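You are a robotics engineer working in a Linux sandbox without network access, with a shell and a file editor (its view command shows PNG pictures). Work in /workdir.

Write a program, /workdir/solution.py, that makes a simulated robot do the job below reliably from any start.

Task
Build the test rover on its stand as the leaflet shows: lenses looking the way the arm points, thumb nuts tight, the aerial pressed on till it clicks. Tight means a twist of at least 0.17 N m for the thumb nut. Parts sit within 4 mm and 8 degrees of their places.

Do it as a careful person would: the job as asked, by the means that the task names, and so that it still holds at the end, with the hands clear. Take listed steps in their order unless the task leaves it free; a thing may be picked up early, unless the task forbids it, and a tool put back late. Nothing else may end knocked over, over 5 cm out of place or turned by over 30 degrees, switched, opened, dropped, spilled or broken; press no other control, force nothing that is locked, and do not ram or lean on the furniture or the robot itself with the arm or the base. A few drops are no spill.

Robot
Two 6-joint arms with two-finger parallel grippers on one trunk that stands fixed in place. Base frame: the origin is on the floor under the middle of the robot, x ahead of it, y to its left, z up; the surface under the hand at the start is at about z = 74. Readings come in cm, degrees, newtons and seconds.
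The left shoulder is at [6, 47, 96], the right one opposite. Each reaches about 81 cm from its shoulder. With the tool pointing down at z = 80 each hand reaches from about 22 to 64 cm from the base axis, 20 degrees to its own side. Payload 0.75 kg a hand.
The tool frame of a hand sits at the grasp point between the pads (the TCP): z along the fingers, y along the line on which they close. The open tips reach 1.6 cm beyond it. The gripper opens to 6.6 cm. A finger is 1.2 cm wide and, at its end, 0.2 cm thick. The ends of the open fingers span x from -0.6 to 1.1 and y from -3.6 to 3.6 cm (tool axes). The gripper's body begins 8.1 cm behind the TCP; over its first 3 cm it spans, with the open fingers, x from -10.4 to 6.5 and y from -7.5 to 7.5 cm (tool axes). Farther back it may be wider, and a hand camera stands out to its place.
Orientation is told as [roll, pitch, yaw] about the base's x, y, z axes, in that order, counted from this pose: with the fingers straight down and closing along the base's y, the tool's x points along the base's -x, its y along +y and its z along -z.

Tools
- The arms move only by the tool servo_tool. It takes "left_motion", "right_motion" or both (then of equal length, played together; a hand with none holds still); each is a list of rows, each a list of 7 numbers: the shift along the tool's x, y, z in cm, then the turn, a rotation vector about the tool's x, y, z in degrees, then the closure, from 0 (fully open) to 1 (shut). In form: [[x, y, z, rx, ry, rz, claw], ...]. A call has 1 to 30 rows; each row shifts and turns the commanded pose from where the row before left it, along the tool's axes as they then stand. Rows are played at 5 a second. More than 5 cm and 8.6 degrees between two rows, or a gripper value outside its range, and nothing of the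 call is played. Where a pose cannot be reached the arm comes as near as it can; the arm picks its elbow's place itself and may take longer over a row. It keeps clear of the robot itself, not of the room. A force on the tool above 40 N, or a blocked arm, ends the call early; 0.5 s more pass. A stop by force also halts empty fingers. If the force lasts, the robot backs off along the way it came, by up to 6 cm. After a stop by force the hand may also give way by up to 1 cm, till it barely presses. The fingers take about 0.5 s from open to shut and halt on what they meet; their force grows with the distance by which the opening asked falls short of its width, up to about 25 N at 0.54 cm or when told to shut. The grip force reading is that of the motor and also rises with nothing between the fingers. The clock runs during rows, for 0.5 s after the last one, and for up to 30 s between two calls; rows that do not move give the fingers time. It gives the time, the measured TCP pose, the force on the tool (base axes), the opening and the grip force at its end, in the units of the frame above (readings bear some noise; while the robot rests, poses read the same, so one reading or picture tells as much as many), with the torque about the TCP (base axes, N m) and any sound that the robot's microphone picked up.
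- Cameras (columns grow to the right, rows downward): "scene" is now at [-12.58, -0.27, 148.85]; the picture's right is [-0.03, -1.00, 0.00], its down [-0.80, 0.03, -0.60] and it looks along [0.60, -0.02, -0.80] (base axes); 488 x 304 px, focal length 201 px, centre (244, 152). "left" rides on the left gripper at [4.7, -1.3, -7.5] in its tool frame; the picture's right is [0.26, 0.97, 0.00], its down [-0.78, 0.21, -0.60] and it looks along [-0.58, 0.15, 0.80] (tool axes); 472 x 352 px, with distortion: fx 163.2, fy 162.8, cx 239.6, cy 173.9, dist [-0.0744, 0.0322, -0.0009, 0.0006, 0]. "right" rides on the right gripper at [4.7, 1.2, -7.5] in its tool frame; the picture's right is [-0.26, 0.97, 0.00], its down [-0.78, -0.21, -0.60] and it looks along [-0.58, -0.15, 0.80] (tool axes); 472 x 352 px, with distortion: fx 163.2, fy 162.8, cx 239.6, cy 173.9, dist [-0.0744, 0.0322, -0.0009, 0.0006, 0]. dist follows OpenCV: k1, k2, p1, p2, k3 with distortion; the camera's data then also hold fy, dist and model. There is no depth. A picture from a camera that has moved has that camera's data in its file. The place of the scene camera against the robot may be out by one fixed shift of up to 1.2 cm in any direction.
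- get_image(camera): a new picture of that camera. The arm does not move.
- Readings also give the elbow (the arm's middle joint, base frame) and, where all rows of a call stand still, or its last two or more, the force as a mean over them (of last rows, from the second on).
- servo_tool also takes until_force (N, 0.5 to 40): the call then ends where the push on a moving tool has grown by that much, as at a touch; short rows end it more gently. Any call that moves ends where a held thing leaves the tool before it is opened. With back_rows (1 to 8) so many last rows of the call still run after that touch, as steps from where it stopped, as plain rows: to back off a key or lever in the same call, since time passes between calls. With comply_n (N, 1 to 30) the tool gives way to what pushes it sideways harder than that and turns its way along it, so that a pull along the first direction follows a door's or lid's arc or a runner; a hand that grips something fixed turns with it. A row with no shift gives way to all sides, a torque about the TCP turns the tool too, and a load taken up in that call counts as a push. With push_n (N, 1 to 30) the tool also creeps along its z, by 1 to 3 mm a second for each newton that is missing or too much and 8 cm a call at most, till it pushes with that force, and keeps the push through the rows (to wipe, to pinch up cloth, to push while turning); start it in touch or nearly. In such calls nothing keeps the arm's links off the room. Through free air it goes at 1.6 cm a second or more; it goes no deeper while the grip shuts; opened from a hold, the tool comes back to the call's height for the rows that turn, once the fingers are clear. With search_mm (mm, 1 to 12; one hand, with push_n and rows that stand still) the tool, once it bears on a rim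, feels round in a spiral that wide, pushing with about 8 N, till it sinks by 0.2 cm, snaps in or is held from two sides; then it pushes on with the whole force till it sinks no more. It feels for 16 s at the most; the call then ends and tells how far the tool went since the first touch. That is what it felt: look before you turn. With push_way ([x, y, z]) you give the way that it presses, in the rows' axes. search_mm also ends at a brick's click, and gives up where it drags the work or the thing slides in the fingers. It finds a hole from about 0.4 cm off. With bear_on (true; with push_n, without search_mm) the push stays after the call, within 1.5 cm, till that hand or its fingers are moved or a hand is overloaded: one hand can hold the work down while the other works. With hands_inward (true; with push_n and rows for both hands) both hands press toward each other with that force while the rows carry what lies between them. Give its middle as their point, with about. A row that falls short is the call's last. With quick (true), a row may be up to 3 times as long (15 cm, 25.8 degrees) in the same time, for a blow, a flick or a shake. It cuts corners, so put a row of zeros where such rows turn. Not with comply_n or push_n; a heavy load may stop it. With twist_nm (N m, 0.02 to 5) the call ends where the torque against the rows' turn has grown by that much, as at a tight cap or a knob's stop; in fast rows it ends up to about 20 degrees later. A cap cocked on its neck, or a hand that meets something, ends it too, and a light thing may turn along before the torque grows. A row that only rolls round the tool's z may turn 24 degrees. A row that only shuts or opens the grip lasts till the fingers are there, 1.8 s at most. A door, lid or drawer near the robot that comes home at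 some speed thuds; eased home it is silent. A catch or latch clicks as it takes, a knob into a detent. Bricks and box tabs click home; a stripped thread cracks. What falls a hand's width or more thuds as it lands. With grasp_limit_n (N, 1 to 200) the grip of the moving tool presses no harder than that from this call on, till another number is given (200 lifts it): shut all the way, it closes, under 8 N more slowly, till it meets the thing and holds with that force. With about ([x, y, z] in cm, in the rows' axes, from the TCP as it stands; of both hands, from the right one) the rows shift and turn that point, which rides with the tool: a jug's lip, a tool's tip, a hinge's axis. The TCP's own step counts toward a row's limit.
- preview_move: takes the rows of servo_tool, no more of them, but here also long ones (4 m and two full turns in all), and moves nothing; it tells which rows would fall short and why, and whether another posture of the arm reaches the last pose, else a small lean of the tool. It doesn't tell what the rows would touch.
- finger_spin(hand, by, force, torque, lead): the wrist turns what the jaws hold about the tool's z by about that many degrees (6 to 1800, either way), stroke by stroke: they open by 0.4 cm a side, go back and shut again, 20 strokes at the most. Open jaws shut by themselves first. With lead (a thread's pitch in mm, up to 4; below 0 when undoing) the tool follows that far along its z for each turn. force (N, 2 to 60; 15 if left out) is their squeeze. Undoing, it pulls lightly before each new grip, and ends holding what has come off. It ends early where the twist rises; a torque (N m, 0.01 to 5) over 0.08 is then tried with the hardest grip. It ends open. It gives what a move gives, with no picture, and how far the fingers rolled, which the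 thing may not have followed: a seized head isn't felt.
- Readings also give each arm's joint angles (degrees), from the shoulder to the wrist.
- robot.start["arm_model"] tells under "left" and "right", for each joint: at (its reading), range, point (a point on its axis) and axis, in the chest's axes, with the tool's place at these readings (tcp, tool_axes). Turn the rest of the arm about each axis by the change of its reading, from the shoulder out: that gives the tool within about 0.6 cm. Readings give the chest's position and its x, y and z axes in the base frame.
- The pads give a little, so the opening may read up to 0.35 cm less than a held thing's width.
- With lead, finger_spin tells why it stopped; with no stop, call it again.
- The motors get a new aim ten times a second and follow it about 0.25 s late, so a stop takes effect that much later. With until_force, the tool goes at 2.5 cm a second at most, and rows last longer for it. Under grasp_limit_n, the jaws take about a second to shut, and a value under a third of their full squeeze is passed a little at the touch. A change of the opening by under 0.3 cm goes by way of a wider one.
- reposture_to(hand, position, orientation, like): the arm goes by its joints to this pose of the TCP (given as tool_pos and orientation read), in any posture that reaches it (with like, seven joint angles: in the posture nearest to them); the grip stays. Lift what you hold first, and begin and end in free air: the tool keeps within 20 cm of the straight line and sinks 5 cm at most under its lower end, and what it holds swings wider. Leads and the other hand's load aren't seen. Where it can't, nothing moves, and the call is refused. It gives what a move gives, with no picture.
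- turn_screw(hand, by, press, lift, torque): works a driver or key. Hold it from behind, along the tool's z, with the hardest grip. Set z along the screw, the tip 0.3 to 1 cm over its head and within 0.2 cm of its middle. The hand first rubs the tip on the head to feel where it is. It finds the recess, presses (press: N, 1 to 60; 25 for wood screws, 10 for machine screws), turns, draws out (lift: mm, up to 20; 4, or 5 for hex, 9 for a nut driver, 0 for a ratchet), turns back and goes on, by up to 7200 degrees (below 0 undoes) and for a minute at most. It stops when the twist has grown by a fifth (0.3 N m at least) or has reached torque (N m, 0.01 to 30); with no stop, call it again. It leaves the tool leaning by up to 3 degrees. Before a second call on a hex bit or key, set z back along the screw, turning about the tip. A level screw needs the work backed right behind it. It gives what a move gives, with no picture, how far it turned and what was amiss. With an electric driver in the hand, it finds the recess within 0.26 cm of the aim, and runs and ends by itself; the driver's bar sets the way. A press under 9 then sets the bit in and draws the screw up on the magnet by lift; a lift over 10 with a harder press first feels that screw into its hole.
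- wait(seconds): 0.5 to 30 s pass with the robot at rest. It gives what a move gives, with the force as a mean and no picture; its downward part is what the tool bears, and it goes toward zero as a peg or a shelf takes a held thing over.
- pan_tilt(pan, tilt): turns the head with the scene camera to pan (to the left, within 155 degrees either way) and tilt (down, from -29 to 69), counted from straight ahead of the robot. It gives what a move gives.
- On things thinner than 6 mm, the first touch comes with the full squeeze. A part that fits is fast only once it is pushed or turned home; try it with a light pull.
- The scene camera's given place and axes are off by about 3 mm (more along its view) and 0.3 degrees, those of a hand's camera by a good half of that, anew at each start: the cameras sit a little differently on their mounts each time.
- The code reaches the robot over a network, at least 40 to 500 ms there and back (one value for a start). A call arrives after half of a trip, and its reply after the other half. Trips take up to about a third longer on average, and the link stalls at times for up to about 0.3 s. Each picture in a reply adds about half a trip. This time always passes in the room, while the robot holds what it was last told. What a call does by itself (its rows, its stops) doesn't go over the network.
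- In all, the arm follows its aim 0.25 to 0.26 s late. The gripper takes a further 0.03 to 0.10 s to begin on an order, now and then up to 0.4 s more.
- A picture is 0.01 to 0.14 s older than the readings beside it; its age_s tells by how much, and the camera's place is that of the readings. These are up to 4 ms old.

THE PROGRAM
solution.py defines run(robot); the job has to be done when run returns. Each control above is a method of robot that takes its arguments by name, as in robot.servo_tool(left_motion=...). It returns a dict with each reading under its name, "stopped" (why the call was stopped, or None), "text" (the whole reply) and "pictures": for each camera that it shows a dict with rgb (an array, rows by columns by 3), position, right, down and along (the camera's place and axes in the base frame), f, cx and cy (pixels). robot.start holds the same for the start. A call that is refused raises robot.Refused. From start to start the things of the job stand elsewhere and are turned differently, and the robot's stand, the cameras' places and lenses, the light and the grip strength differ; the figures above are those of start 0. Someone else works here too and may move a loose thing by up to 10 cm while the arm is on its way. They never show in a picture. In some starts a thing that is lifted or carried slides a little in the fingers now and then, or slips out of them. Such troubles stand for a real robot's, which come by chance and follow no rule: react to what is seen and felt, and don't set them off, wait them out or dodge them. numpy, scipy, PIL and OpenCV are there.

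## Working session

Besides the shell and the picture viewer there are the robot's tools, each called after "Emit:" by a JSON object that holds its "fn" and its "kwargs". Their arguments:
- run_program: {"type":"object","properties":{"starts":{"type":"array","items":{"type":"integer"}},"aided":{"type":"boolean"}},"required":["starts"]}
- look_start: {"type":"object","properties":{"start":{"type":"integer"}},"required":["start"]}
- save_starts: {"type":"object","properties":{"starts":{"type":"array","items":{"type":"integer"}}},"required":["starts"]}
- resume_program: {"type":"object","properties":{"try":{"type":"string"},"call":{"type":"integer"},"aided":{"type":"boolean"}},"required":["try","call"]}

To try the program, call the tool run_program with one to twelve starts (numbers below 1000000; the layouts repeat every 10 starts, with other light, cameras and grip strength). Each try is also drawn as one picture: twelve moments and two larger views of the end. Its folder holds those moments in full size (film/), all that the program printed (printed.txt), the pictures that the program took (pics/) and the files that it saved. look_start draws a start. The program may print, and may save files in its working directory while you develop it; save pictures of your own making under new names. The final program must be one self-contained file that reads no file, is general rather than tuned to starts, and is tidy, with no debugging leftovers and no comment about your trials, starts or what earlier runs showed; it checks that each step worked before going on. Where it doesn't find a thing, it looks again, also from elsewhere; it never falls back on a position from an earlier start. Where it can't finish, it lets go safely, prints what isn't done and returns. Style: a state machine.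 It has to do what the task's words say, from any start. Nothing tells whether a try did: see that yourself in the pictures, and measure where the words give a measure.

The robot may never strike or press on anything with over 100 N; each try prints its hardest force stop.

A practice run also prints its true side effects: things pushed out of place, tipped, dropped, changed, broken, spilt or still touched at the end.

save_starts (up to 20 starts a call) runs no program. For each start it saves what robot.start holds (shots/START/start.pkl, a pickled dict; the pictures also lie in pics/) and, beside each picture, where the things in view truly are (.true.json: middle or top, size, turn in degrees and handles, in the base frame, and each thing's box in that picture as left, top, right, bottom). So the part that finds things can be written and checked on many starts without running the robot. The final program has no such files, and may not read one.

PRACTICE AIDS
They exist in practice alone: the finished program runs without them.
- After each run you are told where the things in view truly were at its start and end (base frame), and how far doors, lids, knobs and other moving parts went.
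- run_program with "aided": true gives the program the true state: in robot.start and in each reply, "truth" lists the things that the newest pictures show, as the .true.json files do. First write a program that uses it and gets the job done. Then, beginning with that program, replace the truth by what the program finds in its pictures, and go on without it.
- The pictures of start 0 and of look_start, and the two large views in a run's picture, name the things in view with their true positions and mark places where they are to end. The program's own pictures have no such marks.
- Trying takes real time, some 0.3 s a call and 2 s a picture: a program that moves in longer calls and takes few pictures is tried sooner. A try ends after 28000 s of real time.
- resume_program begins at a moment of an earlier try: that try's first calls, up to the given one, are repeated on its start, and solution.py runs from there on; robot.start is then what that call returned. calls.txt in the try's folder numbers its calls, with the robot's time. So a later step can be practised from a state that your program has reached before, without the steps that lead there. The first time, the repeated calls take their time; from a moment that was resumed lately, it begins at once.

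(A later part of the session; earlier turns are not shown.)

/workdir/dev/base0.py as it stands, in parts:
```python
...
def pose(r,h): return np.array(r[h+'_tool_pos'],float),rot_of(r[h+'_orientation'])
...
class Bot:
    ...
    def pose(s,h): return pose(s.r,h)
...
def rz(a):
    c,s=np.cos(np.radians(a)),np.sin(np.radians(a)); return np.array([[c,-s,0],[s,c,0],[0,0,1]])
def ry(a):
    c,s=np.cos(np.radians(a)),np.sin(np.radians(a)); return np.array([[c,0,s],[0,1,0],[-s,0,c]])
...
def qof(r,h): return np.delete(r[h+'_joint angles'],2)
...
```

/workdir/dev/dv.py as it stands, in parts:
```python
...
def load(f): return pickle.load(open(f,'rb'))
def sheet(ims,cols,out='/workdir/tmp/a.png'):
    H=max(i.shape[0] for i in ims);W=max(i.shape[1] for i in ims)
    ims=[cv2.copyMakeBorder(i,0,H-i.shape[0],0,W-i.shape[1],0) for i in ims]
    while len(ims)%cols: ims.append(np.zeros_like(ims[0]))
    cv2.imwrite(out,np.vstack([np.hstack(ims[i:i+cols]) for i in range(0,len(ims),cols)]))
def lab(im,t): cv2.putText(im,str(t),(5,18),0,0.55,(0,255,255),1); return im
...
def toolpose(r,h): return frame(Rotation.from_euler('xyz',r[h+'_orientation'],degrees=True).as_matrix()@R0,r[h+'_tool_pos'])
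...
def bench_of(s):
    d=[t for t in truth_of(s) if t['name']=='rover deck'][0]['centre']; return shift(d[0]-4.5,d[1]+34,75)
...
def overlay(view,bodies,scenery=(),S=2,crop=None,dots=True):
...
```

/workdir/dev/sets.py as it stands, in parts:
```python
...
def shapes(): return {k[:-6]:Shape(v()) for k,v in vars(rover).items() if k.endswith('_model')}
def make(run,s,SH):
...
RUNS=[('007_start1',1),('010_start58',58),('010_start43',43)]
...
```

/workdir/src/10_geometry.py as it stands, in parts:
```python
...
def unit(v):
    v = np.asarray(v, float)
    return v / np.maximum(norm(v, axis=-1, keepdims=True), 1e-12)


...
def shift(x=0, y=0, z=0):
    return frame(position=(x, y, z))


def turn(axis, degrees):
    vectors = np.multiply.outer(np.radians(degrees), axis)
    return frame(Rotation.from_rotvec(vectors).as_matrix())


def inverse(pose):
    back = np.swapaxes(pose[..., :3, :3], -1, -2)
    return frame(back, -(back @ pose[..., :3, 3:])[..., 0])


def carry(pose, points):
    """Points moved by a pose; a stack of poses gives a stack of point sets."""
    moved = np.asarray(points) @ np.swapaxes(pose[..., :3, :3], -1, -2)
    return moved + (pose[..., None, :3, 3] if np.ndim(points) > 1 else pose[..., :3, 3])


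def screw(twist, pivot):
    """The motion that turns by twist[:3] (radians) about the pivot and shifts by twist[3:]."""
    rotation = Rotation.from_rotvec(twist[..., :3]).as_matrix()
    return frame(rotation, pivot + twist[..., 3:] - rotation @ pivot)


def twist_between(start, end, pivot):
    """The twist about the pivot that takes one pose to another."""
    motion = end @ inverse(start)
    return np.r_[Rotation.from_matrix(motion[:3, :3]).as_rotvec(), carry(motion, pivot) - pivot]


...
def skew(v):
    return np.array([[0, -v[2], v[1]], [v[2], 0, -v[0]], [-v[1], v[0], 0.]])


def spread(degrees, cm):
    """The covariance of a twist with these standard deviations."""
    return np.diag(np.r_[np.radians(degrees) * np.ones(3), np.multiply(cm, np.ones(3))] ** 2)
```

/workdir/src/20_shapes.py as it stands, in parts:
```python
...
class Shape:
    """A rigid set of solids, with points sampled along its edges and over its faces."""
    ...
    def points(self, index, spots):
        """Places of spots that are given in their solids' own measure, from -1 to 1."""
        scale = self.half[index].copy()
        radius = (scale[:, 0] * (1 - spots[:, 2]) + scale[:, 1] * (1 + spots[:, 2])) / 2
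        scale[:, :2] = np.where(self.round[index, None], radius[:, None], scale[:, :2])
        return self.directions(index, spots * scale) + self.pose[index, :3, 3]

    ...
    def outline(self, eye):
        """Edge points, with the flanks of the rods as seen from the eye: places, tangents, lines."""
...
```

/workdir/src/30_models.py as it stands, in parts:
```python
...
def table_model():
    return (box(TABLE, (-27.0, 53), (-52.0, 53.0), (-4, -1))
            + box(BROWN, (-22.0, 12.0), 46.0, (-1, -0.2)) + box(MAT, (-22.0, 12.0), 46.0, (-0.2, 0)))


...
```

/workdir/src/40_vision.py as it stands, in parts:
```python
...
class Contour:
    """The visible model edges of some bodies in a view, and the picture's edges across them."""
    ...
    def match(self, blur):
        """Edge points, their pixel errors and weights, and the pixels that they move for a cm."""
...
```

View /workdir/tmp/a.png

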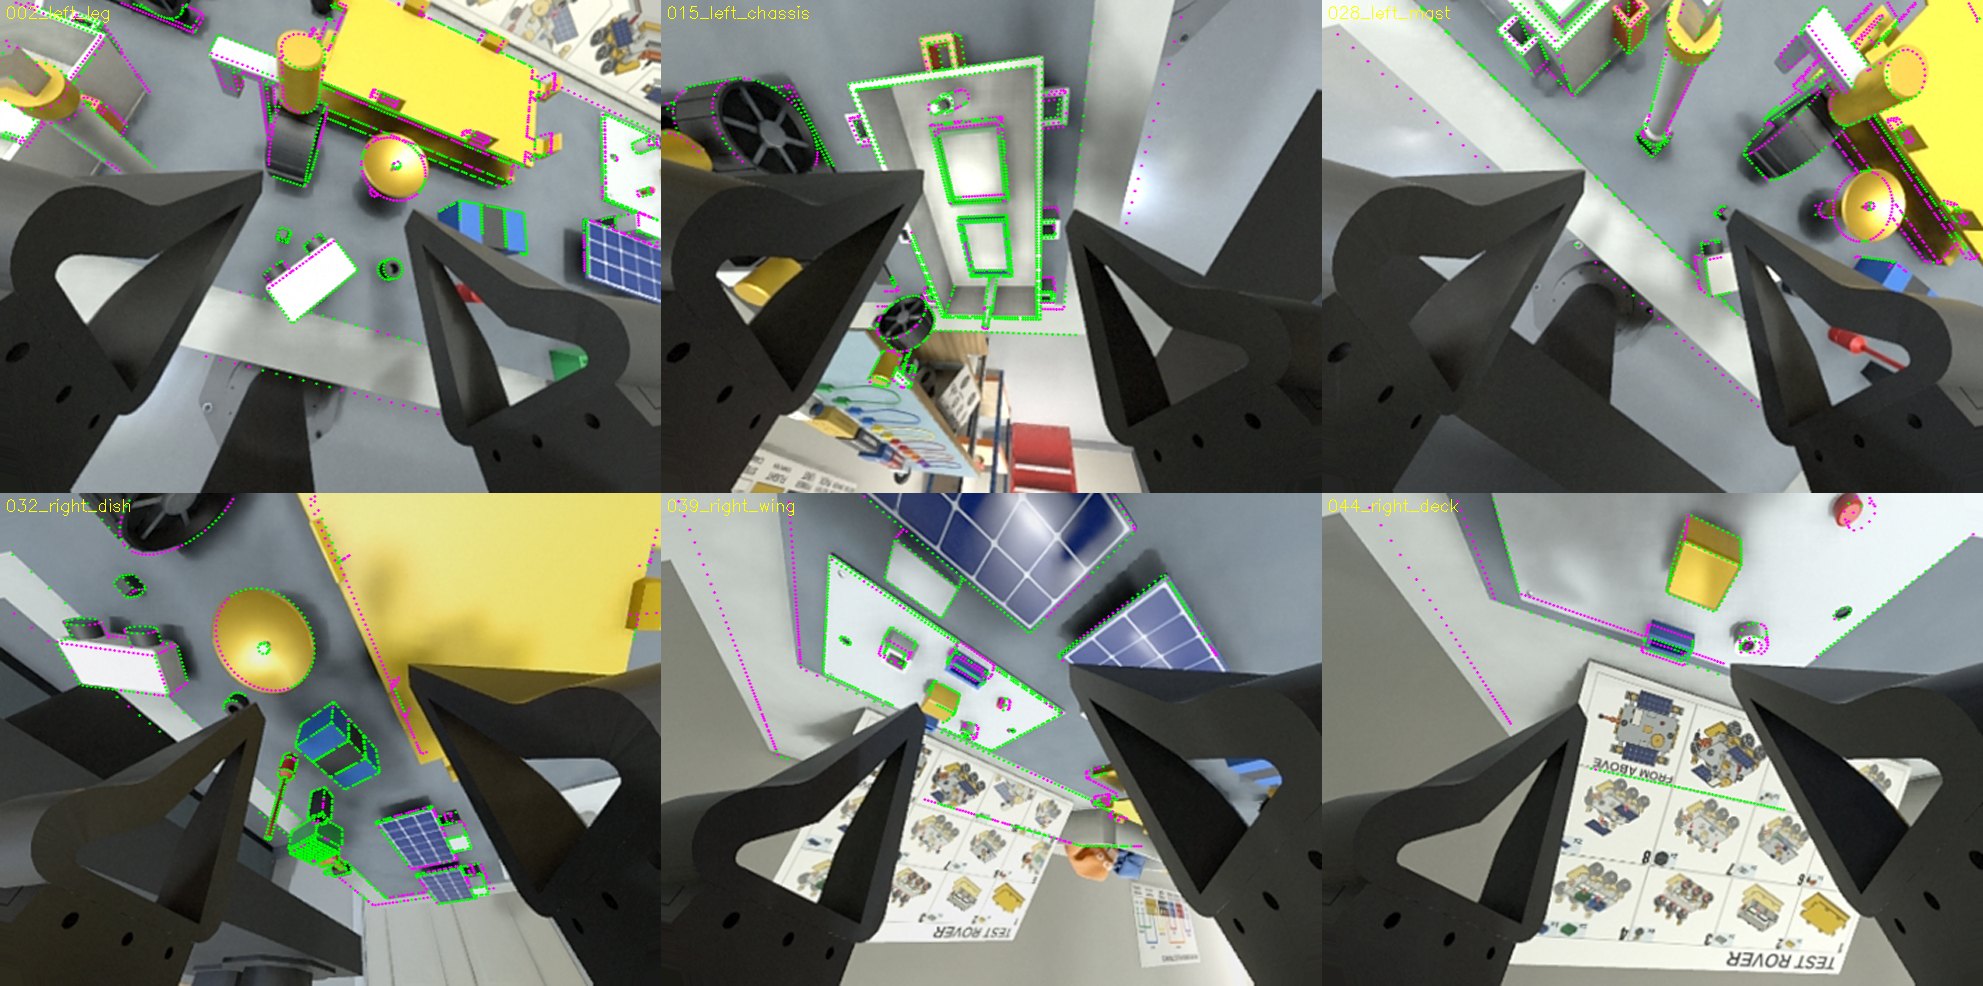

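```bash
cd /workdir; cat > dev/ba.py <<'E'
# fits the float literals of src/30_models.py; usage: ba.py blur blur ...
from sets import *
import ast
F='/workdir/src/30_models.py'; src=open(F).read(); tree=ast.parse(src); P=[]
class Tr(ast.NodeTransformer):
    fn=None
    def visit_FunctionDef(s,n):
        s.fn=n.name[:-6] if n.name.endswith('_model') else None; s.generic_visit(n); s.fn=None; return n
    def visit_Constant(s,n):
        if isinstance(n.value,float) and s.fn:
            P.append((s.fn,n.lineno,n.col_offset,n.end_col_offset,n.value)); return ast.parse(f'PV[{len(P)-1}]',mode='eval').body
        return n
tree=ast.fix_missing_locations(Tr().visit(tree)); PV=np.array([p[4] for p in P]); P0=PV.copy(); env=dict(vars(rover),PV=PV); exec(compile(tree,F,'exec'),env)
lines=src.split('\n'); ang=np.array([lines[p[1]-1][:p[2]].rstrip('-').endswith(('EX, ','EY, ')) for p in P]); psig=np.where(ang,10,0.5)
names=sorted({p[0] for p in P}); SH={k:Shape(env[k+'_model']()) for k in names}
saved=load('/workdir/tmp/poses.pkl'); sets=[]
for run,s in RUNS:
    bodies,views=make(run,s,SH)
    for o,T in zip(bodies+views,saved[run][0]+saved[run][1]): o.pose=T
    sets.append((run,s,bodies,views))
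class Lite(Shape):
    def __init__(s,solids): s.round=np.array([x.round for x in solids]); s.pose=np.array([x.pose for x in solids]); s.half=np.array([x.half for x in solids])
n=len(P); slot={}
for _,_,bodies,views in sets:
    for o in bodies[4:]+views: slot[o]=n; n+=6
for blur in map(float,sys.argv[1:]):
    pert={k:[] for k in names}
    for i,p in enumerate(P):
        PV[i]+=1e-3; pert[p[0]].append((i,Lite(env[p[0]+'_model']()))); PV[i]-=1e-3
    A=np.zeros((n,n)); g=np.zeros(n); I=np.arange(len(P)); A[I,I]=1/psig**2; g[I]=(P0-PV)/psig**2; Q=[]; E2=[]
    for run,s,bodies,views in sets:
        Bi=inverse(bench_of(s))
        for b in bodies[4:]:
            sl=slice(slot[b],slot[b]+6); t=getattr(b,'truth',None)
            if t is None: T0=shift(*b.pose[:3,3]); C=spread(.05,.5)
            elif t['tilt']: T0=b.pose.copy(); T0[:3,3]+=carry(Bi,t['centre'])-b.centre; C=spread(3,.04*max(1,blur**2))
            else: T0=Bi@shift(*t['centre'])@turn(EZ,t['yaw'])@shift(*-b.shape.middle); C=spread([.1,.1,.3],.04*max(1,blur**2))
            K=np.linalg.inv(C); A[sl,sl]+=K; g[sl]+=K@twist_between(b.pose,T0,b.centre)
            if t and run==RUNS[0][0]:
                S=b.shape; J=np.zeros((3,n))
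                for i,L in pert[b.name]: J[:,i]=(np.ptp(L.points(S.edge_solids,S.edge_spots),axis=0)-(S.high-S.low))/1e-3
                A+=J.T@J/.03**2; g+=J.T@(t['size']-(S.high-S.low))/.03**2
        for v in views:
            sl=slice(slot[v],slot[v]+6); K=np.linalg.inv(spread(4,1)); A[sl,sl]+=K; g[sl]+=K@twist_between(v.pose,v.read,v.centre)
            for b in bodies: b.shape.outline(carry(inverse(b.pose),v.centre)); b.dev=b.shape.dev
            c=Contour(v,bodies,bodies,int(2.5*blur+2),spacing=2); X,e,w,pull=c.match(blur); v.q=c.support[c.contrast>.5].mean(); Q.append(v.q); E2.append((w*e*e).sum()/w.sum())
            w=w/(0.7*blur)**2
            for k,b in enumerate(bodies):
                m=c.owner==k
                if not m.any(): continue
                cols=list(range(slot[v],slot[v]+6)); J=[-np.cross(X[m]-v.centre,pull[m]),-pull[m]]
                if b in slot: cols+=range(slot[b],slot[b]+6); J+=[np.cross(X[m]-b.centre,pull[m]),pull[m]]
                pl=pull[m]@b.pose[:3,:3]
                for i,L in pert[b.name]: cols.append(i); J.append((((L.points(c.dev[0][m],c.dev[1][m])-c.local[m])/1e-3)*pl).sum(1)[:,None])
                J=np.hstack(J); A[np.ix_(cols,cols)]+=J.T*w[m]@J; g[cols]+=J.T@(w[m]*e[m])
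    C=np.linalg.inv(A); x=C@g*1.5; PV+=np.clip(x[:len(P)],-.3*psig*blur,.3*psig*blur); sd=np.sqrt(np.diag(C))[:len(P)]
    for o,k in slot.items(): o.pose=screw(x[k:k+6],o.centre)@o.pose
    SH={k:Shape(env[k+'_model']()) for k in names}
    for _,_,bodies,_ in sets:
        for b in bodies: b.shape=SH[b.name]
    print(blur,'q %.3f min %.2f rms %.2f step %.3f'%(np.mean(Q),min(Q),np.sqrt(np.mean(E2)),np.abs(x[:len(P)][~ang]).mean()),flush=True)
for p,v,d in list(zip(P,PV,sd)).__class__(sorted(zip(P,PV,sd),key=lambda z:(z[0][1],-z[0][2]))):
    l=lines[p[1]-1]; t=f'{v:.2f}'; pre=l[:p[2]]
    if v<0 and pre.endswith('-'): pre=pre[:-1]; t=t[1:]
    lines[p[1]-1]=pre+t+l[p[3]:]
open(F,'w').write('\n'.join(lines))
print('unsure',[(p[0],round(float(v),2)) for p,v,d in zip(P,PV,sd) if d>.06])
print('poor',[(s,v.name[:3],round(float(v.q),2)) for _,s,_,views in sets for v in views if v.q<np.mean(Q)-.12])
pickle.dump({run:([b.pose for b in bodies],[v.pose for v in views]) for run,s,bodies,views in sets},open('/workdir/tmp/poses.pkl','wb'))
E
cp src/30_models.py tmp/models_rough.py; cp tmp/poses.pkl tmp/poses0.pkl; sed -i 's/(-52.0, 53.0)/(-50.8, 53.5)/' src/30_models.py; cd dev; time python3 ba.py 3 2.5 2 2 1.5 1.5 1.2 1 1 .8 .8; grep -v '^$' ../src/30_models.py
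```

```text
3.0 q 0.718 min 0.55 rms 1.21 step 0.056
2.5 q 0.712 min 0.50 rms 0.97 step 0.035
2.0 q 0.694 min 0.45 rms 0.83 step 0.027
2.0 q 0.699 min 0.44 rms 0.79 step 0.019
1.5 q 0.667 min 0.37 rms 0.69 step 0.027
1.5 q 0.668 min 0.37 rms 0.67 step 0.015
1.2 q 0.643 min 0.32 rms 0.61 step 0.018
1.0 q 0.621 min 0.28 rms 0.56 step 0.020
1.0 q 0.611 min 0.28 rms 0.57 step 0.010
0.8 q 0.586 min 0.24 rms 0.51 step 0.009
0.8 q 0.591 min 0.24 rms 0.50 step 0.008
unsure [('stand', 14.16), ('stand', 0.2), ('nut', 1.0), ('nut', 1.2), ('wing', -1.16), ('dish', 0.46), ('dish', 3.46), ('dish', 4.5)]
poor [(1, '007', 0.33), (1, '009', 0.45), (1, '011', 0.44), (1, '012', 0.3), (1, '013', 0.39), (1, '015', 0.33), (1, '017', 0.46), (1, '018', 0.42), (1, '019', 0.34), (1, '024', 0.44), (58, '007', 0.24), (43, '001', 0.36), (43, '009', 0.46), (43, '026', 0.44), (43, '032', 0.4)]
# ---------------------------------------------------------------- models of the bench and the parts
def table_model():
    return (box(TABLE, (-26.35, 53), (-50.21, 53.43), (-4, -1))
            + box(BROWN, (-21.81, 11.98), 45.65, (-1, -0.03)) + box(MAT, (-21.81, 12.01), 45.66, (-0.01, 0)))
def stand_model():
    top = 4.24
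    guide = (box(YELLOW, 0.95, (0, 0.00), (top - 0.24, top + -0.03))
             + put(shift(0, 0, top + -0.00) @ turn(EX, -14.16), box(YELLOW, 0.89, (0, 0.01), (0, 1.18))))
    solids = box(YELLOW, 4.66, 10.79, (0, 0.91)) + box(YELLOW, 5.65, 9.36, (top - 0.07, top))
    for half_turn, side in itertools.product((0, 180), (-1, 1)):
        solids += put(turn(EZ, half_turn) @ shift(side * 3.27, 10.32),
                      guide + box(YELLOW, 0.88, (-1, 0), (top - 0.23, top)))
        solids += put(turn(EZ, half_turn + 90) @ shift(side * 3.91, 5.26), guide)
    for side in (-1, 1):
        solids += at(0, side * 6.06, rod(METAL, 1.19, (1, top - 0.20)))
    return solids
def rack_model():
    top = 8.14
    solids = box(BLACK, 1.57, 10.14, (6.01, top))
    for side in (-1, 1):
        solids += at(0, side * 4.36, box(BLACK, 1.11, 1.01, (0, 7)))
        solids += at(side * 4.62, 0, box(BLACK, 1.08, 9.69, (0, 0.42)))
        for place in (-8, 0, 8):
            solids += at(side * 0.61, place, rod(BLACK, 0.34, (7, top + 1 / 100)))
    return at(4, 32, solids)
def holders_model():
    solids = (at(-17, 16, walls(BLACK, 0.91, 0.69, 0.19, (0, 1.48)))
              + at(-16.79, 8.27, box(BLACK, 0.38, 0.42, (0, 0.97)))
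              + at(-16.79, -0.78, rod(BLACK, 0.79, (0, 1.17)))
              + at(-16.76, -7.84, rod(RED, 0.77, (0, 0.70)))
              + at(-16.74, -13.88, walls(BLACK, 0.84, 0.83, 0.28, (0, 3.14))))
    slot = at(-5.75, 0, walls(BLACK, 1.50, 1.10, 0.07, (0, 1.54)))
    return solids + at(0, -49 / 2, slot) + at(0, -39, slot)
def chassis_model():
    rim, floor = 4.27, 0.24
    solids = walls(WHITE, 9.97, 5.00, 0.33, (0, rim)) + box(WHITE, 49 / 5, 24 / 5, (0, floor))
    solids += at(-3.99, 0, walls(BLUE, 3.44, 2.15, 0.28, (floor, 0.93)))
    solids += at(3.78, 0, walls(GREEN, 2.95, 2.44, 0.28, (floor, 0.93)))
    solids += at(10.51, 0, walls(ORANGE, 0.81, 0.82, 0.31, (1.60, 3.67)))
    for side in (-1, 1):
        solids += at(side * 8.55, 0, rod(METAL, 0.48, (floor, 4.24)) + rod(METAL, 0.22, (4, 6.10)))
        for place in (-1, 0, 1):
            solids += at(place * 7.76, side * 5.51, walls(METAL, 0.83, 0.83, 0.32, (1.65, 3.68)))
    return solids
def leg_model():
    hub = shift(0, 0, -5.30) @ turn(EX, 90)
    return (box(METAL, 0.49, 0.48, (-2.41, 0)) + box(METAL, 0.71, (-7 / 2, 0.46), (0, -0.01))
            + at(0, -3.88, rod(GOLD, 1.07, (-1.29, 1.42))) + box(METAL, 0.62, (-2.23, -1.84), (-5.83, 0))
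            + put(hub, rod(BLACK, 2.91, (2.52, 5.23)) + rod(METAL, 0.24, (2, 3))))
def battery_model():
    band = 1.19
    return (box(BLUE, (-3.12, -band), 1.81, (0, 2.86)) + box(BLUE, (band, 3.11), 1.80, (0, 2.87))
            + box(BLACK, band, 1.82, (0, 2.88)))
def computer_model():
    solids = box(GREEN, 2.60, 2.09, (0, 2.28))
    for fin in range(-7, 8, 2):
        solids += at(fin * 0.32, 0, box(GREEN, 0.13, 1.89, (2, 2.84)))
    return solids
def arm_model():
    return (box(ORANGE, 0.45, 0.49, (-1.89, 0)) + box(ORANGE, 0.65, (-2, 0.43), (0, 0.56))
            + at(0, -2.10, rod(ORANGE, 0.89, (-0.57, 2.27))) + box(ORANGE, 0.40, (-6, -2), (0.84, 1.83))
            + at(0, -6.02, rod(BLACK, 0.87, (-0.51, 2.14)) + rod(METAL, 0.12, (-2.56, 0))))
def deck_model():
    top = 0.10
    solids = (box(METAL, 10, 6.28, (0, top)) + box(GOLD, 1.33, 1.13, (top, 2.27))
              + at(-4.51, 3.03, rod(WHITE, 0.76, (top, 1.36)) + rod(BLACK, 0.39, (top, 1.42)))
              + at(-4.50, -3.38, rod(RED, 0.37, (top, 0.88)))
              + at(4.97, -2.93, walls(WHITE, 0.81, 0.93, 0.18, (top, 1.56))))
    for side in (-1, 1):
        solids += at(0, side * 5.15, walls(BLUE, 1.52, 0.73, 0.28, (top, 1.45)))
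        solids += at(side * 8.60, 0, rod(BLACK, 0.35, (1 / 10, top + 1 / 100)))
    return solids
def nut_model():
    return rod(BLACK, 1.00, (0, 1.20))
def wing_model():
    return (box(WHITE, 0.92, -0.05, (-7 / 5, 0)) + box(WHITE, 1.48, (0.27, 2.48), (0, 1.50))
            + put(shift(0, -1, 0.50) @ turn(EX, 1.16), box(NAVY, 5.88, (-4.55, 1.12), (-0.00, 0))))
def mast_model():
    return (box(WHITE, 0.61, 0.54, (0, 3 / 2)) + rod(WHITE, 0.91, (1.95, 1.96))
            + rod(WHITE, 0.72, (3 / 2, 10)) + rod(GOLD, 0.89, (9.83, 10.41))
            + box(METAL, 0.43, 0.43, (10, 11.61)))
def whip_model():
    shoulder = 1.36
    return (rod(RED, 0.79, (0, shoulder)) + rod(RED, 0.81, (shoulder, 1.93), 0.29)
            + rod(RED, 0.21, (1, 7.25)))
def dish_model():
    rim = 4.59
    return (rod(METAL, 0.05, (0, 2)) + rod(GOLD, 0.67, (1.46, 7 / 2))
            + rod(GOLD, 0.46, (3.46, rim), 2.50) + rod(METAL, 0.30, (4.50, 4.66)))
def head_model():
    solids = box(WHITE, 1.39, 2.69, (1.30, 3.29)) + walls(WHITE, 0.05, 0.77, 0.16, (0, 3 / 2))
    for side in (-1, 1):
        solids += put(shift(0, side * 1.70, 2.32) @ turn(EY, 90), rod(BLACK, 0.73, (1, 2.20)))
    return solids
real	1m48.790s
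user	1m44.743s
sys	0m0.683s
```

```bash
cd /workdir/dev; cat >> sets.py <<'E'
def loadsets():
    SH=shapes(); saved=load('/workdir/tmp/poses.pkl'); out={}
    for run,s in RUNS:
        bodies,views=make(run,s,SH)
        for o,T in zip(bodies+views,saved[run][0]+saved[run][1]): o.pose=T
        out[s]=(bodies,views)
    return out
def savesets(S): pickle.dump({run:([b.pose for b in S[s][0]],[v.pose for v in S[s][1]]) for run,s in RUNS},open('/workdir/tmp/poses.pkl','wb'))
E
python3 - <<'E'
from sets import *
S=loadsets()
for s in S:
    for v in S[s][1][::3]: 
        t=twist_between(v.read,v.pose,v.read[:3,3]); print(s,v.name[:9],np.degrees(t[:3]).round(1),t[3:], v.r.get(v.cam+'_joint angles'))
sheet([lab(overlay(S[s][1][i-1],S[s][0],S=1.4),(s,i)) for s,i in ((1,7),(1,12),(1,19),(58,7),(43,1),(43,32))],3)
E
```

```text
1 001_left_ [-2.3 -0.4  1.2] [0.54 0.52 0.31] [7.9, 23.0, 0.0, 99.6, 16.0, 69.6, 31.0]
1 004_left_ [0.1 1.6 2. ] [0.16 0.39 0.2 ] [69.9, 22.0, 0.0, 125.0, -65.3, 37.8, 110.1]
1 007_right [ 1.9  2.1 -5.4] [-0.25 -0.01  0.08] [57.4, 52.0, 0.0, 60.5, 11.0, 24.7, 47.1]
1 010_right [ 2.5  6.2 -2.8] [ 0.88 -0.78  0.36] [53.7, 59.5, 0.0, 40.6, -33.2, 61.0, 50.7]
1 013_right [4.4 2.5 0.6] [ 2.11 -0.81  0.45] [36.6, 34.4, 0.0, 94.2, 55.6, 40.9, -73.5]
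1 016_right [ 5.6 -0.5 -4.5] [ 0.99 -0.18  0.01] [1.6, 29.5, 0.0, 108.1, 56.2, 53.9, -120.1]
1 019_right [ 1.4 -0.6 -2.8] [ 0.39 -0.4   0.03] [11.2, 36.7, 0.0, 82.6, 19.5, 43.5, 102.9]
1 022_right [ 4.8  4.6 -2.7] [ 0.51 -1.18 -0.08] [29.3, 51.5, 0.0, 55.3, -27.7, 73.5, 83.1]
1 025_right [ 5.   1.1 -4.7] [ 1.06 -0.37  0.23] [5.3, 17.1, 0.0, 126.2, 45.2, 48.8, -121.2]
58 001_left_ [-0.1  0.2 -4.7] [-0.1  -0.39 -0.05] [58.3, 41.9, 0.0, 62.0, -16.6, 86.8, -160.3]
58 004_left_ [ 0.6 -2.4 -4.8] [-0.2   0.19 -0.11] [43.2, 26.6, 0.0, 88.7, -3.5, 49.4, 80.8]
58 007_left_ [-3.   6.3 -0.9] [0.57 0.28 0.19] [-24.2, 7.2, 0.0, 151.5, 121.0, 44.6, -159.0]
58 010_left_ [ 3.2 -2.4 -4.3] [-0.47 -0.33 -0.04] [-18.4, 14.6, 0.0, 123.5, 42.5, 45.9, 105.2]
58 013_left_ [ 2.1  0.7 -4.9] [-0.75 -0.54 -0.18] [72.0, 18.5, 0.0, 125.4, -60.0, 56.8, -147.2]
58 016_left_ [-1.4 -0.1 -4.3] [-0.24 -0.1  -0.06] [40.0, 36.7, 0.0, 78.0, -2.2, 96.2, 132.6]
58 019_left_ [ 0.3  1.  -5.1] [-0.26 -0.74 -0.21] [59.1, 18.1, 0.0, 120.0, -29.3, 67.7, -129.3]
58 022_left_ [ 1.  -1.2 -5.2] [ 0.33 -0.54  0.06] [17.5, 3.1, 0.0, 129.5, 1.3, 46.6, -136.2]
58 025_left_ [-1.8 -0.  -4.1] [-0.19 -0.33 -0.14] [20.5, 33.8, 0.0, 87.1, -9.3, 103.1, 166.8]
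58 028_left_ [ 1.4  0.4 -5. ] [ 0.06 -0.79 -0.  ] [71.3, 28.9, 0.0, 98.7, -34.8, 66.0, -53.1]
58 031_right [ 1.2  0.9 -0.8] [0.37 0.49 0.17] [50.1, 60.3, 0.0, 32.7, 5.1, 85.9, 48.1]
58 034_right [ 1.   0.4 -2. ] [0.12 0.12 0.08] [31.0, 17.6, 0.0, 124.5, 52.2, 46.5, -116.9]
58 037_right [ 1.3  0.4 -1.5] [ 0.26 -0.27 -0.23] [-5.1, 54.9, 0.0, 59.9, 29.9, 109.5, -163.9]
58 040_right [ 2.7  1.  -1.3] [ 0.59 -0.37 -0.27] [19.1, 54.3, 0.0, 58.4, -22.8, 106.7, 87.2]
58 043_right [ 1.7  0.5 -1.6] [ 0.23 -0.01 -0.26] [3.3, 50.8, 0.0, 61.8, 32.6, 83.7, -113.1]
58 046_right [ 1.7  0.8 -1.6] [ 0.43 -0.4  -0.35] [16.1, 35.5, 0.0, 82.0, 0.0, 61.4, 168.8]
43 001_left_ [-5.6  2.5 -0.4] [ 0.33  0.07 -0.56] [-10.8, 8.1, 0.0, 149.1, 134.2, 39.6, -159.9]
43 004_left_ [2.8 1.9 3. ] [0.51 0.16 0.2 ] [1.0, 52.0, 0.0, 46.7, 1.2, 111.6, 137.2]
43 007_left_ [2.6 3.6 1.6] [0.54 0.55 0.12] [21.6, 48.0, 0.0, 59.5, 41.7, 86.5, -92.9]
43 010_left_ [1.7 0.1 3.9] [0.67 0.1  0.16] [42.4, 32.5, 0.0, 79.6, -13.2, 68.2, 56.1]
43 013_left_ [2.1 0.8 4.1] [0.65 0.42 0.07] [31.9, 47.1, 0.0, 48.4, -8.3, 88.9, -169.6]
43 016_left_ [ 1.  -0.5  3.8] [0.52 0.06 0.11] [36.1, 30.3, 0.0, 84.2, -30.0, 60.9, 67.2]
43 019_left_ [0.7 0.1 3.9] [ 0.44 -0.11  0.18] [20.4, 17.2, 0.0, 102.0, -31.5, 48.6, 55.8]
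43 022_right [ 0.5  3.  -0.8] [ 0.68 -0.21  0.3 ] [27.9, 39.2, 0.0, 96.9, 47.7, 76.9, -151.8]
43 025_right [ 0.1  2.4 -1.6] [0.5  0.05 0.55] [52.1, 23.3, 0.0, 109.6, 16.1, 39.6, -2.5]
43 028_right [0.  3.  0.1] [ 0.7  -0.13  0.34] [41.5, 61.4, 0.0, 43.0, 41.4, 77.6, -108.5]
43 031_right [ 0.7  1.1 -2. ] [0.7  0.13 0.35] [78.5, 66.5, 0.0, 40.7, -56.3, 88.9, 110.1]
43 034_right [ 1.4  3.3 -1.7] [1.26 0.04 0.45] [31.1, 38.7, 0.0, 71.1, 0.7, 60.1, 43.1]
43 037_right [ 1.6  2.1 -1.4] [0.42 0.01 0.21] [-9.1, 14.0, 0.0, 131.4, 33.5, 60.4, -141.0]
43 040_scene [ 0.1  0.2 -0.2] [-0.14  0.35 -0.07] None
```

View /workdir/tmp/a.png

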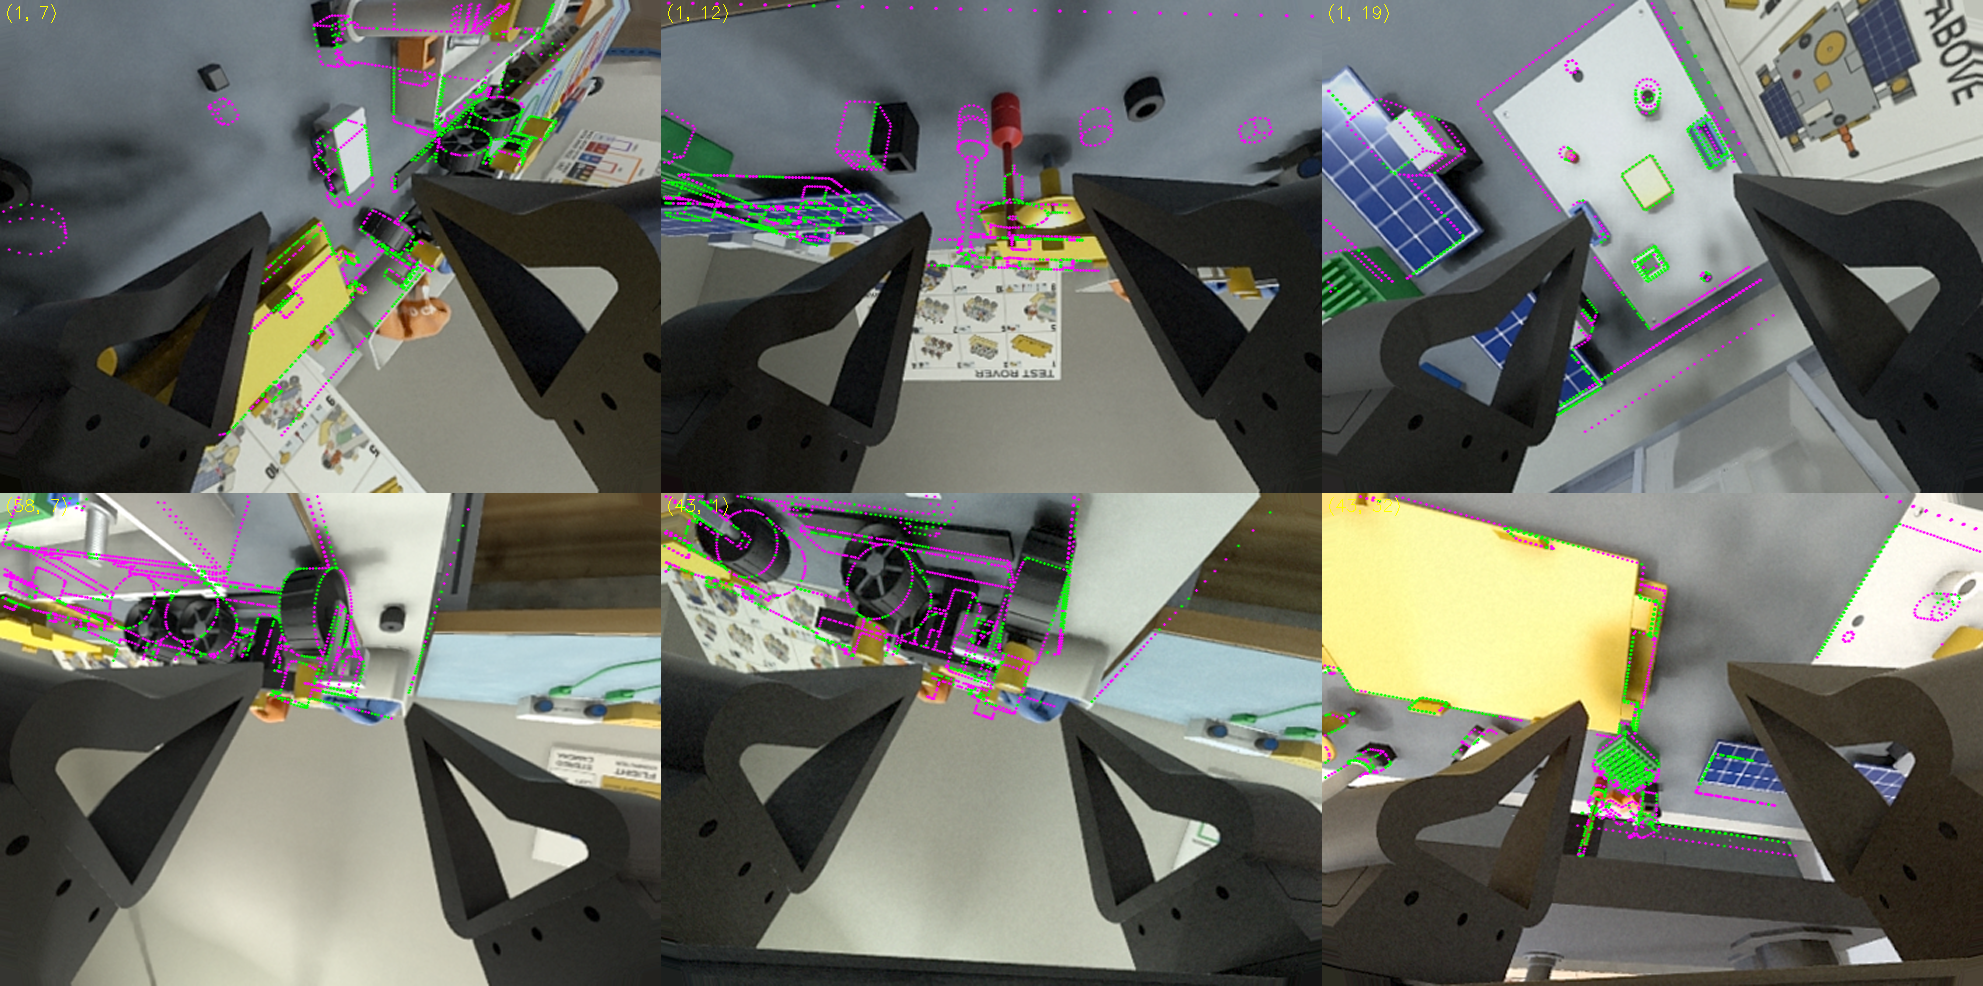

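```bash
cd /workdir/dev; cat > em.py <<'E'
from sets import *
import base0
def axes(h,q):
    g=-1 if h=='left' else 1; rz,ry=base0.rz,base0.ry
    A=rz(g*q[0]); F=A@ry(q[1]+q[2]); G=F@rz(g*q[3]); R=G@ry(q[4]); s=base0.SH[h]
    e=s+A@ry(q[1]+11.25)[:,2]*30.59; w=e+F[:,2]*30
    return np.array([s,s,e,w,w,w]),np.array([g*EZ,A[:,1],A[:,1],g*F[:,2],G[:,1],g*R[:,2]]),w+R[:,2]*20
def feats(v,B):
    h=v.cam; q=base0.qof(v.r,h); P,A,tcp=axes(h,q); C=B@v.read; c=C[:3,3]; T=toolpose(v.r,h)
    J=np.c_[A,np.cross(A,c-P)].T; Z=np.zeros((3,3)); I=np.eye(3)
    ms=[(0.8,(P[1]+P[2])/2,2),(0.7,(P[2]+P[3])/2,3),(0.8,P[3]*.5+tcp*.5-T[:3,0],6)]
    tau=np.array([sum(np.cross(x-P[j],[0,0,-.098*m])@A[j] for m,x,k in ms if j<k) for j in range(6)])
    Jt=np.c_[A,np.cross(A,tcp-P)/100]; fr=Jt@np.r_[v.r[h+'_moment'],v.r.get(h+'_mean force',v.r[h+'_contact_force'])]
    qr=np.radians(q); d=np.radians(1)
    return dict(off=J*d*3,toolt=np.vstack([Z,T[:3,:3]])*.3,toolr=np.vstack([T[:3,:3],Z])*d*2,baset=np.vstack([Z,I])*.5,baser=np.vstack([I,-skew(c-P[0])])*d,
      grav=J*tau*d,gsign=J*np.tanh(tau/.03)*d*.5,fric=J*fr*d,harm=np.c_[J*np.sin(qr),J*np.cos(qr)]*d,gain=J*qr*d,worldr=np.vstack([I,-skew(c-tcp)])*d*3,
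      links=np.vstack([np.zeros((3,4)),np.array([unit(P[2]-P[1]),unit(P[3]-P[2]),A[1],A[4]]).T])*.3)
W=np.r_[np.full(3,1/np.radians(.3)),np.full(3,1/.07)]
def fit(Fs,Y,keys,w0):
    X=np.array([np.hstack([f[k] for k in keys]) for f in Fs]); w=w0.copy()
    for it in range(8):
        Xw=(X*W[:,None]*w[:,None,None]).reshape(-1,X.shape[2]); x=np.linalg.solve(Xw.T@Xw+np.eye(X.shape[2]),Xw.T@(Y*W*w[:,None]).ravel())
        r=Y-X@x; e=((r*W)**2).mean(1); w=w0/np.sqrt(1+e/max(1,np.median(e[w0>.5]))/2)
    return x,r,X@x
if __name__=='__main__':
    S=loadsets(); D=[]
    for s in S:
        for h in('left','right'):
            vs=[v for v in S[s][1] if v.cam==h]
            for v in vs: c=Contour(v,S[s][0],[],4); c.match(.8); v.q=c.support[c.contrast>.5].mean()
            D.append((s,h,vs,[feats(v,bench_of(s)) for v in vs],np.array([twist_between(v.read,v.pose,v.read[:3,3]) for v in vs]),np.array([1. if v.q>.5 else .03 for v in vs])))
    for keys in ['off toolt','off toolt toolr','off toolt baset','off toolt baset baser','toolt worldr baset','off toolt worldr','off toolt baset worldr','off toolt baset grav','off toolt baset grav fric','off toolt baset grav gsign','off toolt baset grav harm','off toolt baset grav toolr','off toolt baset grav worldr','off toolt baset grav baser','off toolt baset grav links','off toolt baset grav worldr gsign','off toolt baset grav worldr fric','off toolt baset grav gsign harm toolr links baser worldr fric']:
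        o=[]
        for s,h,vs,Fs,Y,w0 in D[2:]:
            x,r,_=fit(Fs,Y,keys.split(),w0); o.append('%.2f %.2f'%(np.median(np.degrees(norm(r[:,:3],axis=1))),np.median(norm(r[:,3:],axis=1))))
        print(' | '.join(o),keys)
E
python3 em.py
```

```text
0.28 0.14 | 0.65 0.23 | 0.71 0.34 | 1.60 0.38 off toolt
0.27 0.14 | 0.53 0.22 | 0.70 0.34 | 1.32 0.35 off toolt toolr
0.32 0.09 | 0.53 0.22 | 0.29 0.09 | 0.90 0.28 off toolt baset
0.33 0.09 | 0.39 0.13 | 0.24 0.08 | 0.51 0.18 off toolt baset baser
2.48 0.44 | 0.72 0.33 | 1.90 0.29 | 1.52 0.35 toolt worldr baset
0.32 0.13 | 0.45 0.20 | 0.44 0.29 | 0.71 0.27 off toolt worldr
0.31 0.09 | 0.46 0.20 | 0.23 0.08 | 0.52 0.17 off toolt baset worldr
0.33 0.09 | 0.54 0.19 | 0.27 0.07 | 0.82 0.19 off toolt baset grav
0.32 0.08 | 0.54 0.18 | 0.28 0.08 | 0.70 0.19 off toolt baset grav fric
0.31 0.10 | 0.51 0.19 | 0.28 0.07 | 0.81 0.19 off toolt baset grav gsign
0.32 0.06 | 0.43 0.13 | 0.24 0.07 | 0.69 0.14 off toolt baset grav harm
0.23 0.09 | 0.49 0.18 | 0.27 0.07 | 0.70 0.23 off toolt baset grav toolr
0.30 0.08 | 0.42 0.18 | 0.21 0.06 | 0.48 0.13 off toolt baset grav worldr
0.32 0.08 | 0.37 0.12 | 0.22 0.07 | 0.56 0.13 off toolt baset grav baser
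0.31 0.06 | 0.47 0.17 | 0.26 0.07 | 0.53 0.15 off toolt baset grav links
0.28 0.08 | 0.40 0.18 | 0.20 0.07 | 0.44 0.12 off toolt baset grav worldr gsign
0.30 0.08 | 0.41 0.17 | 0.22 0.07 | 0.47 0.12 off toolt baset grav worldr fric
0.17 0.05 | 0.16 0.05 | 0.19 0.06 | 0.32 0.10 off toolt baset grav gsign harm toolr links baser worldr fric
```

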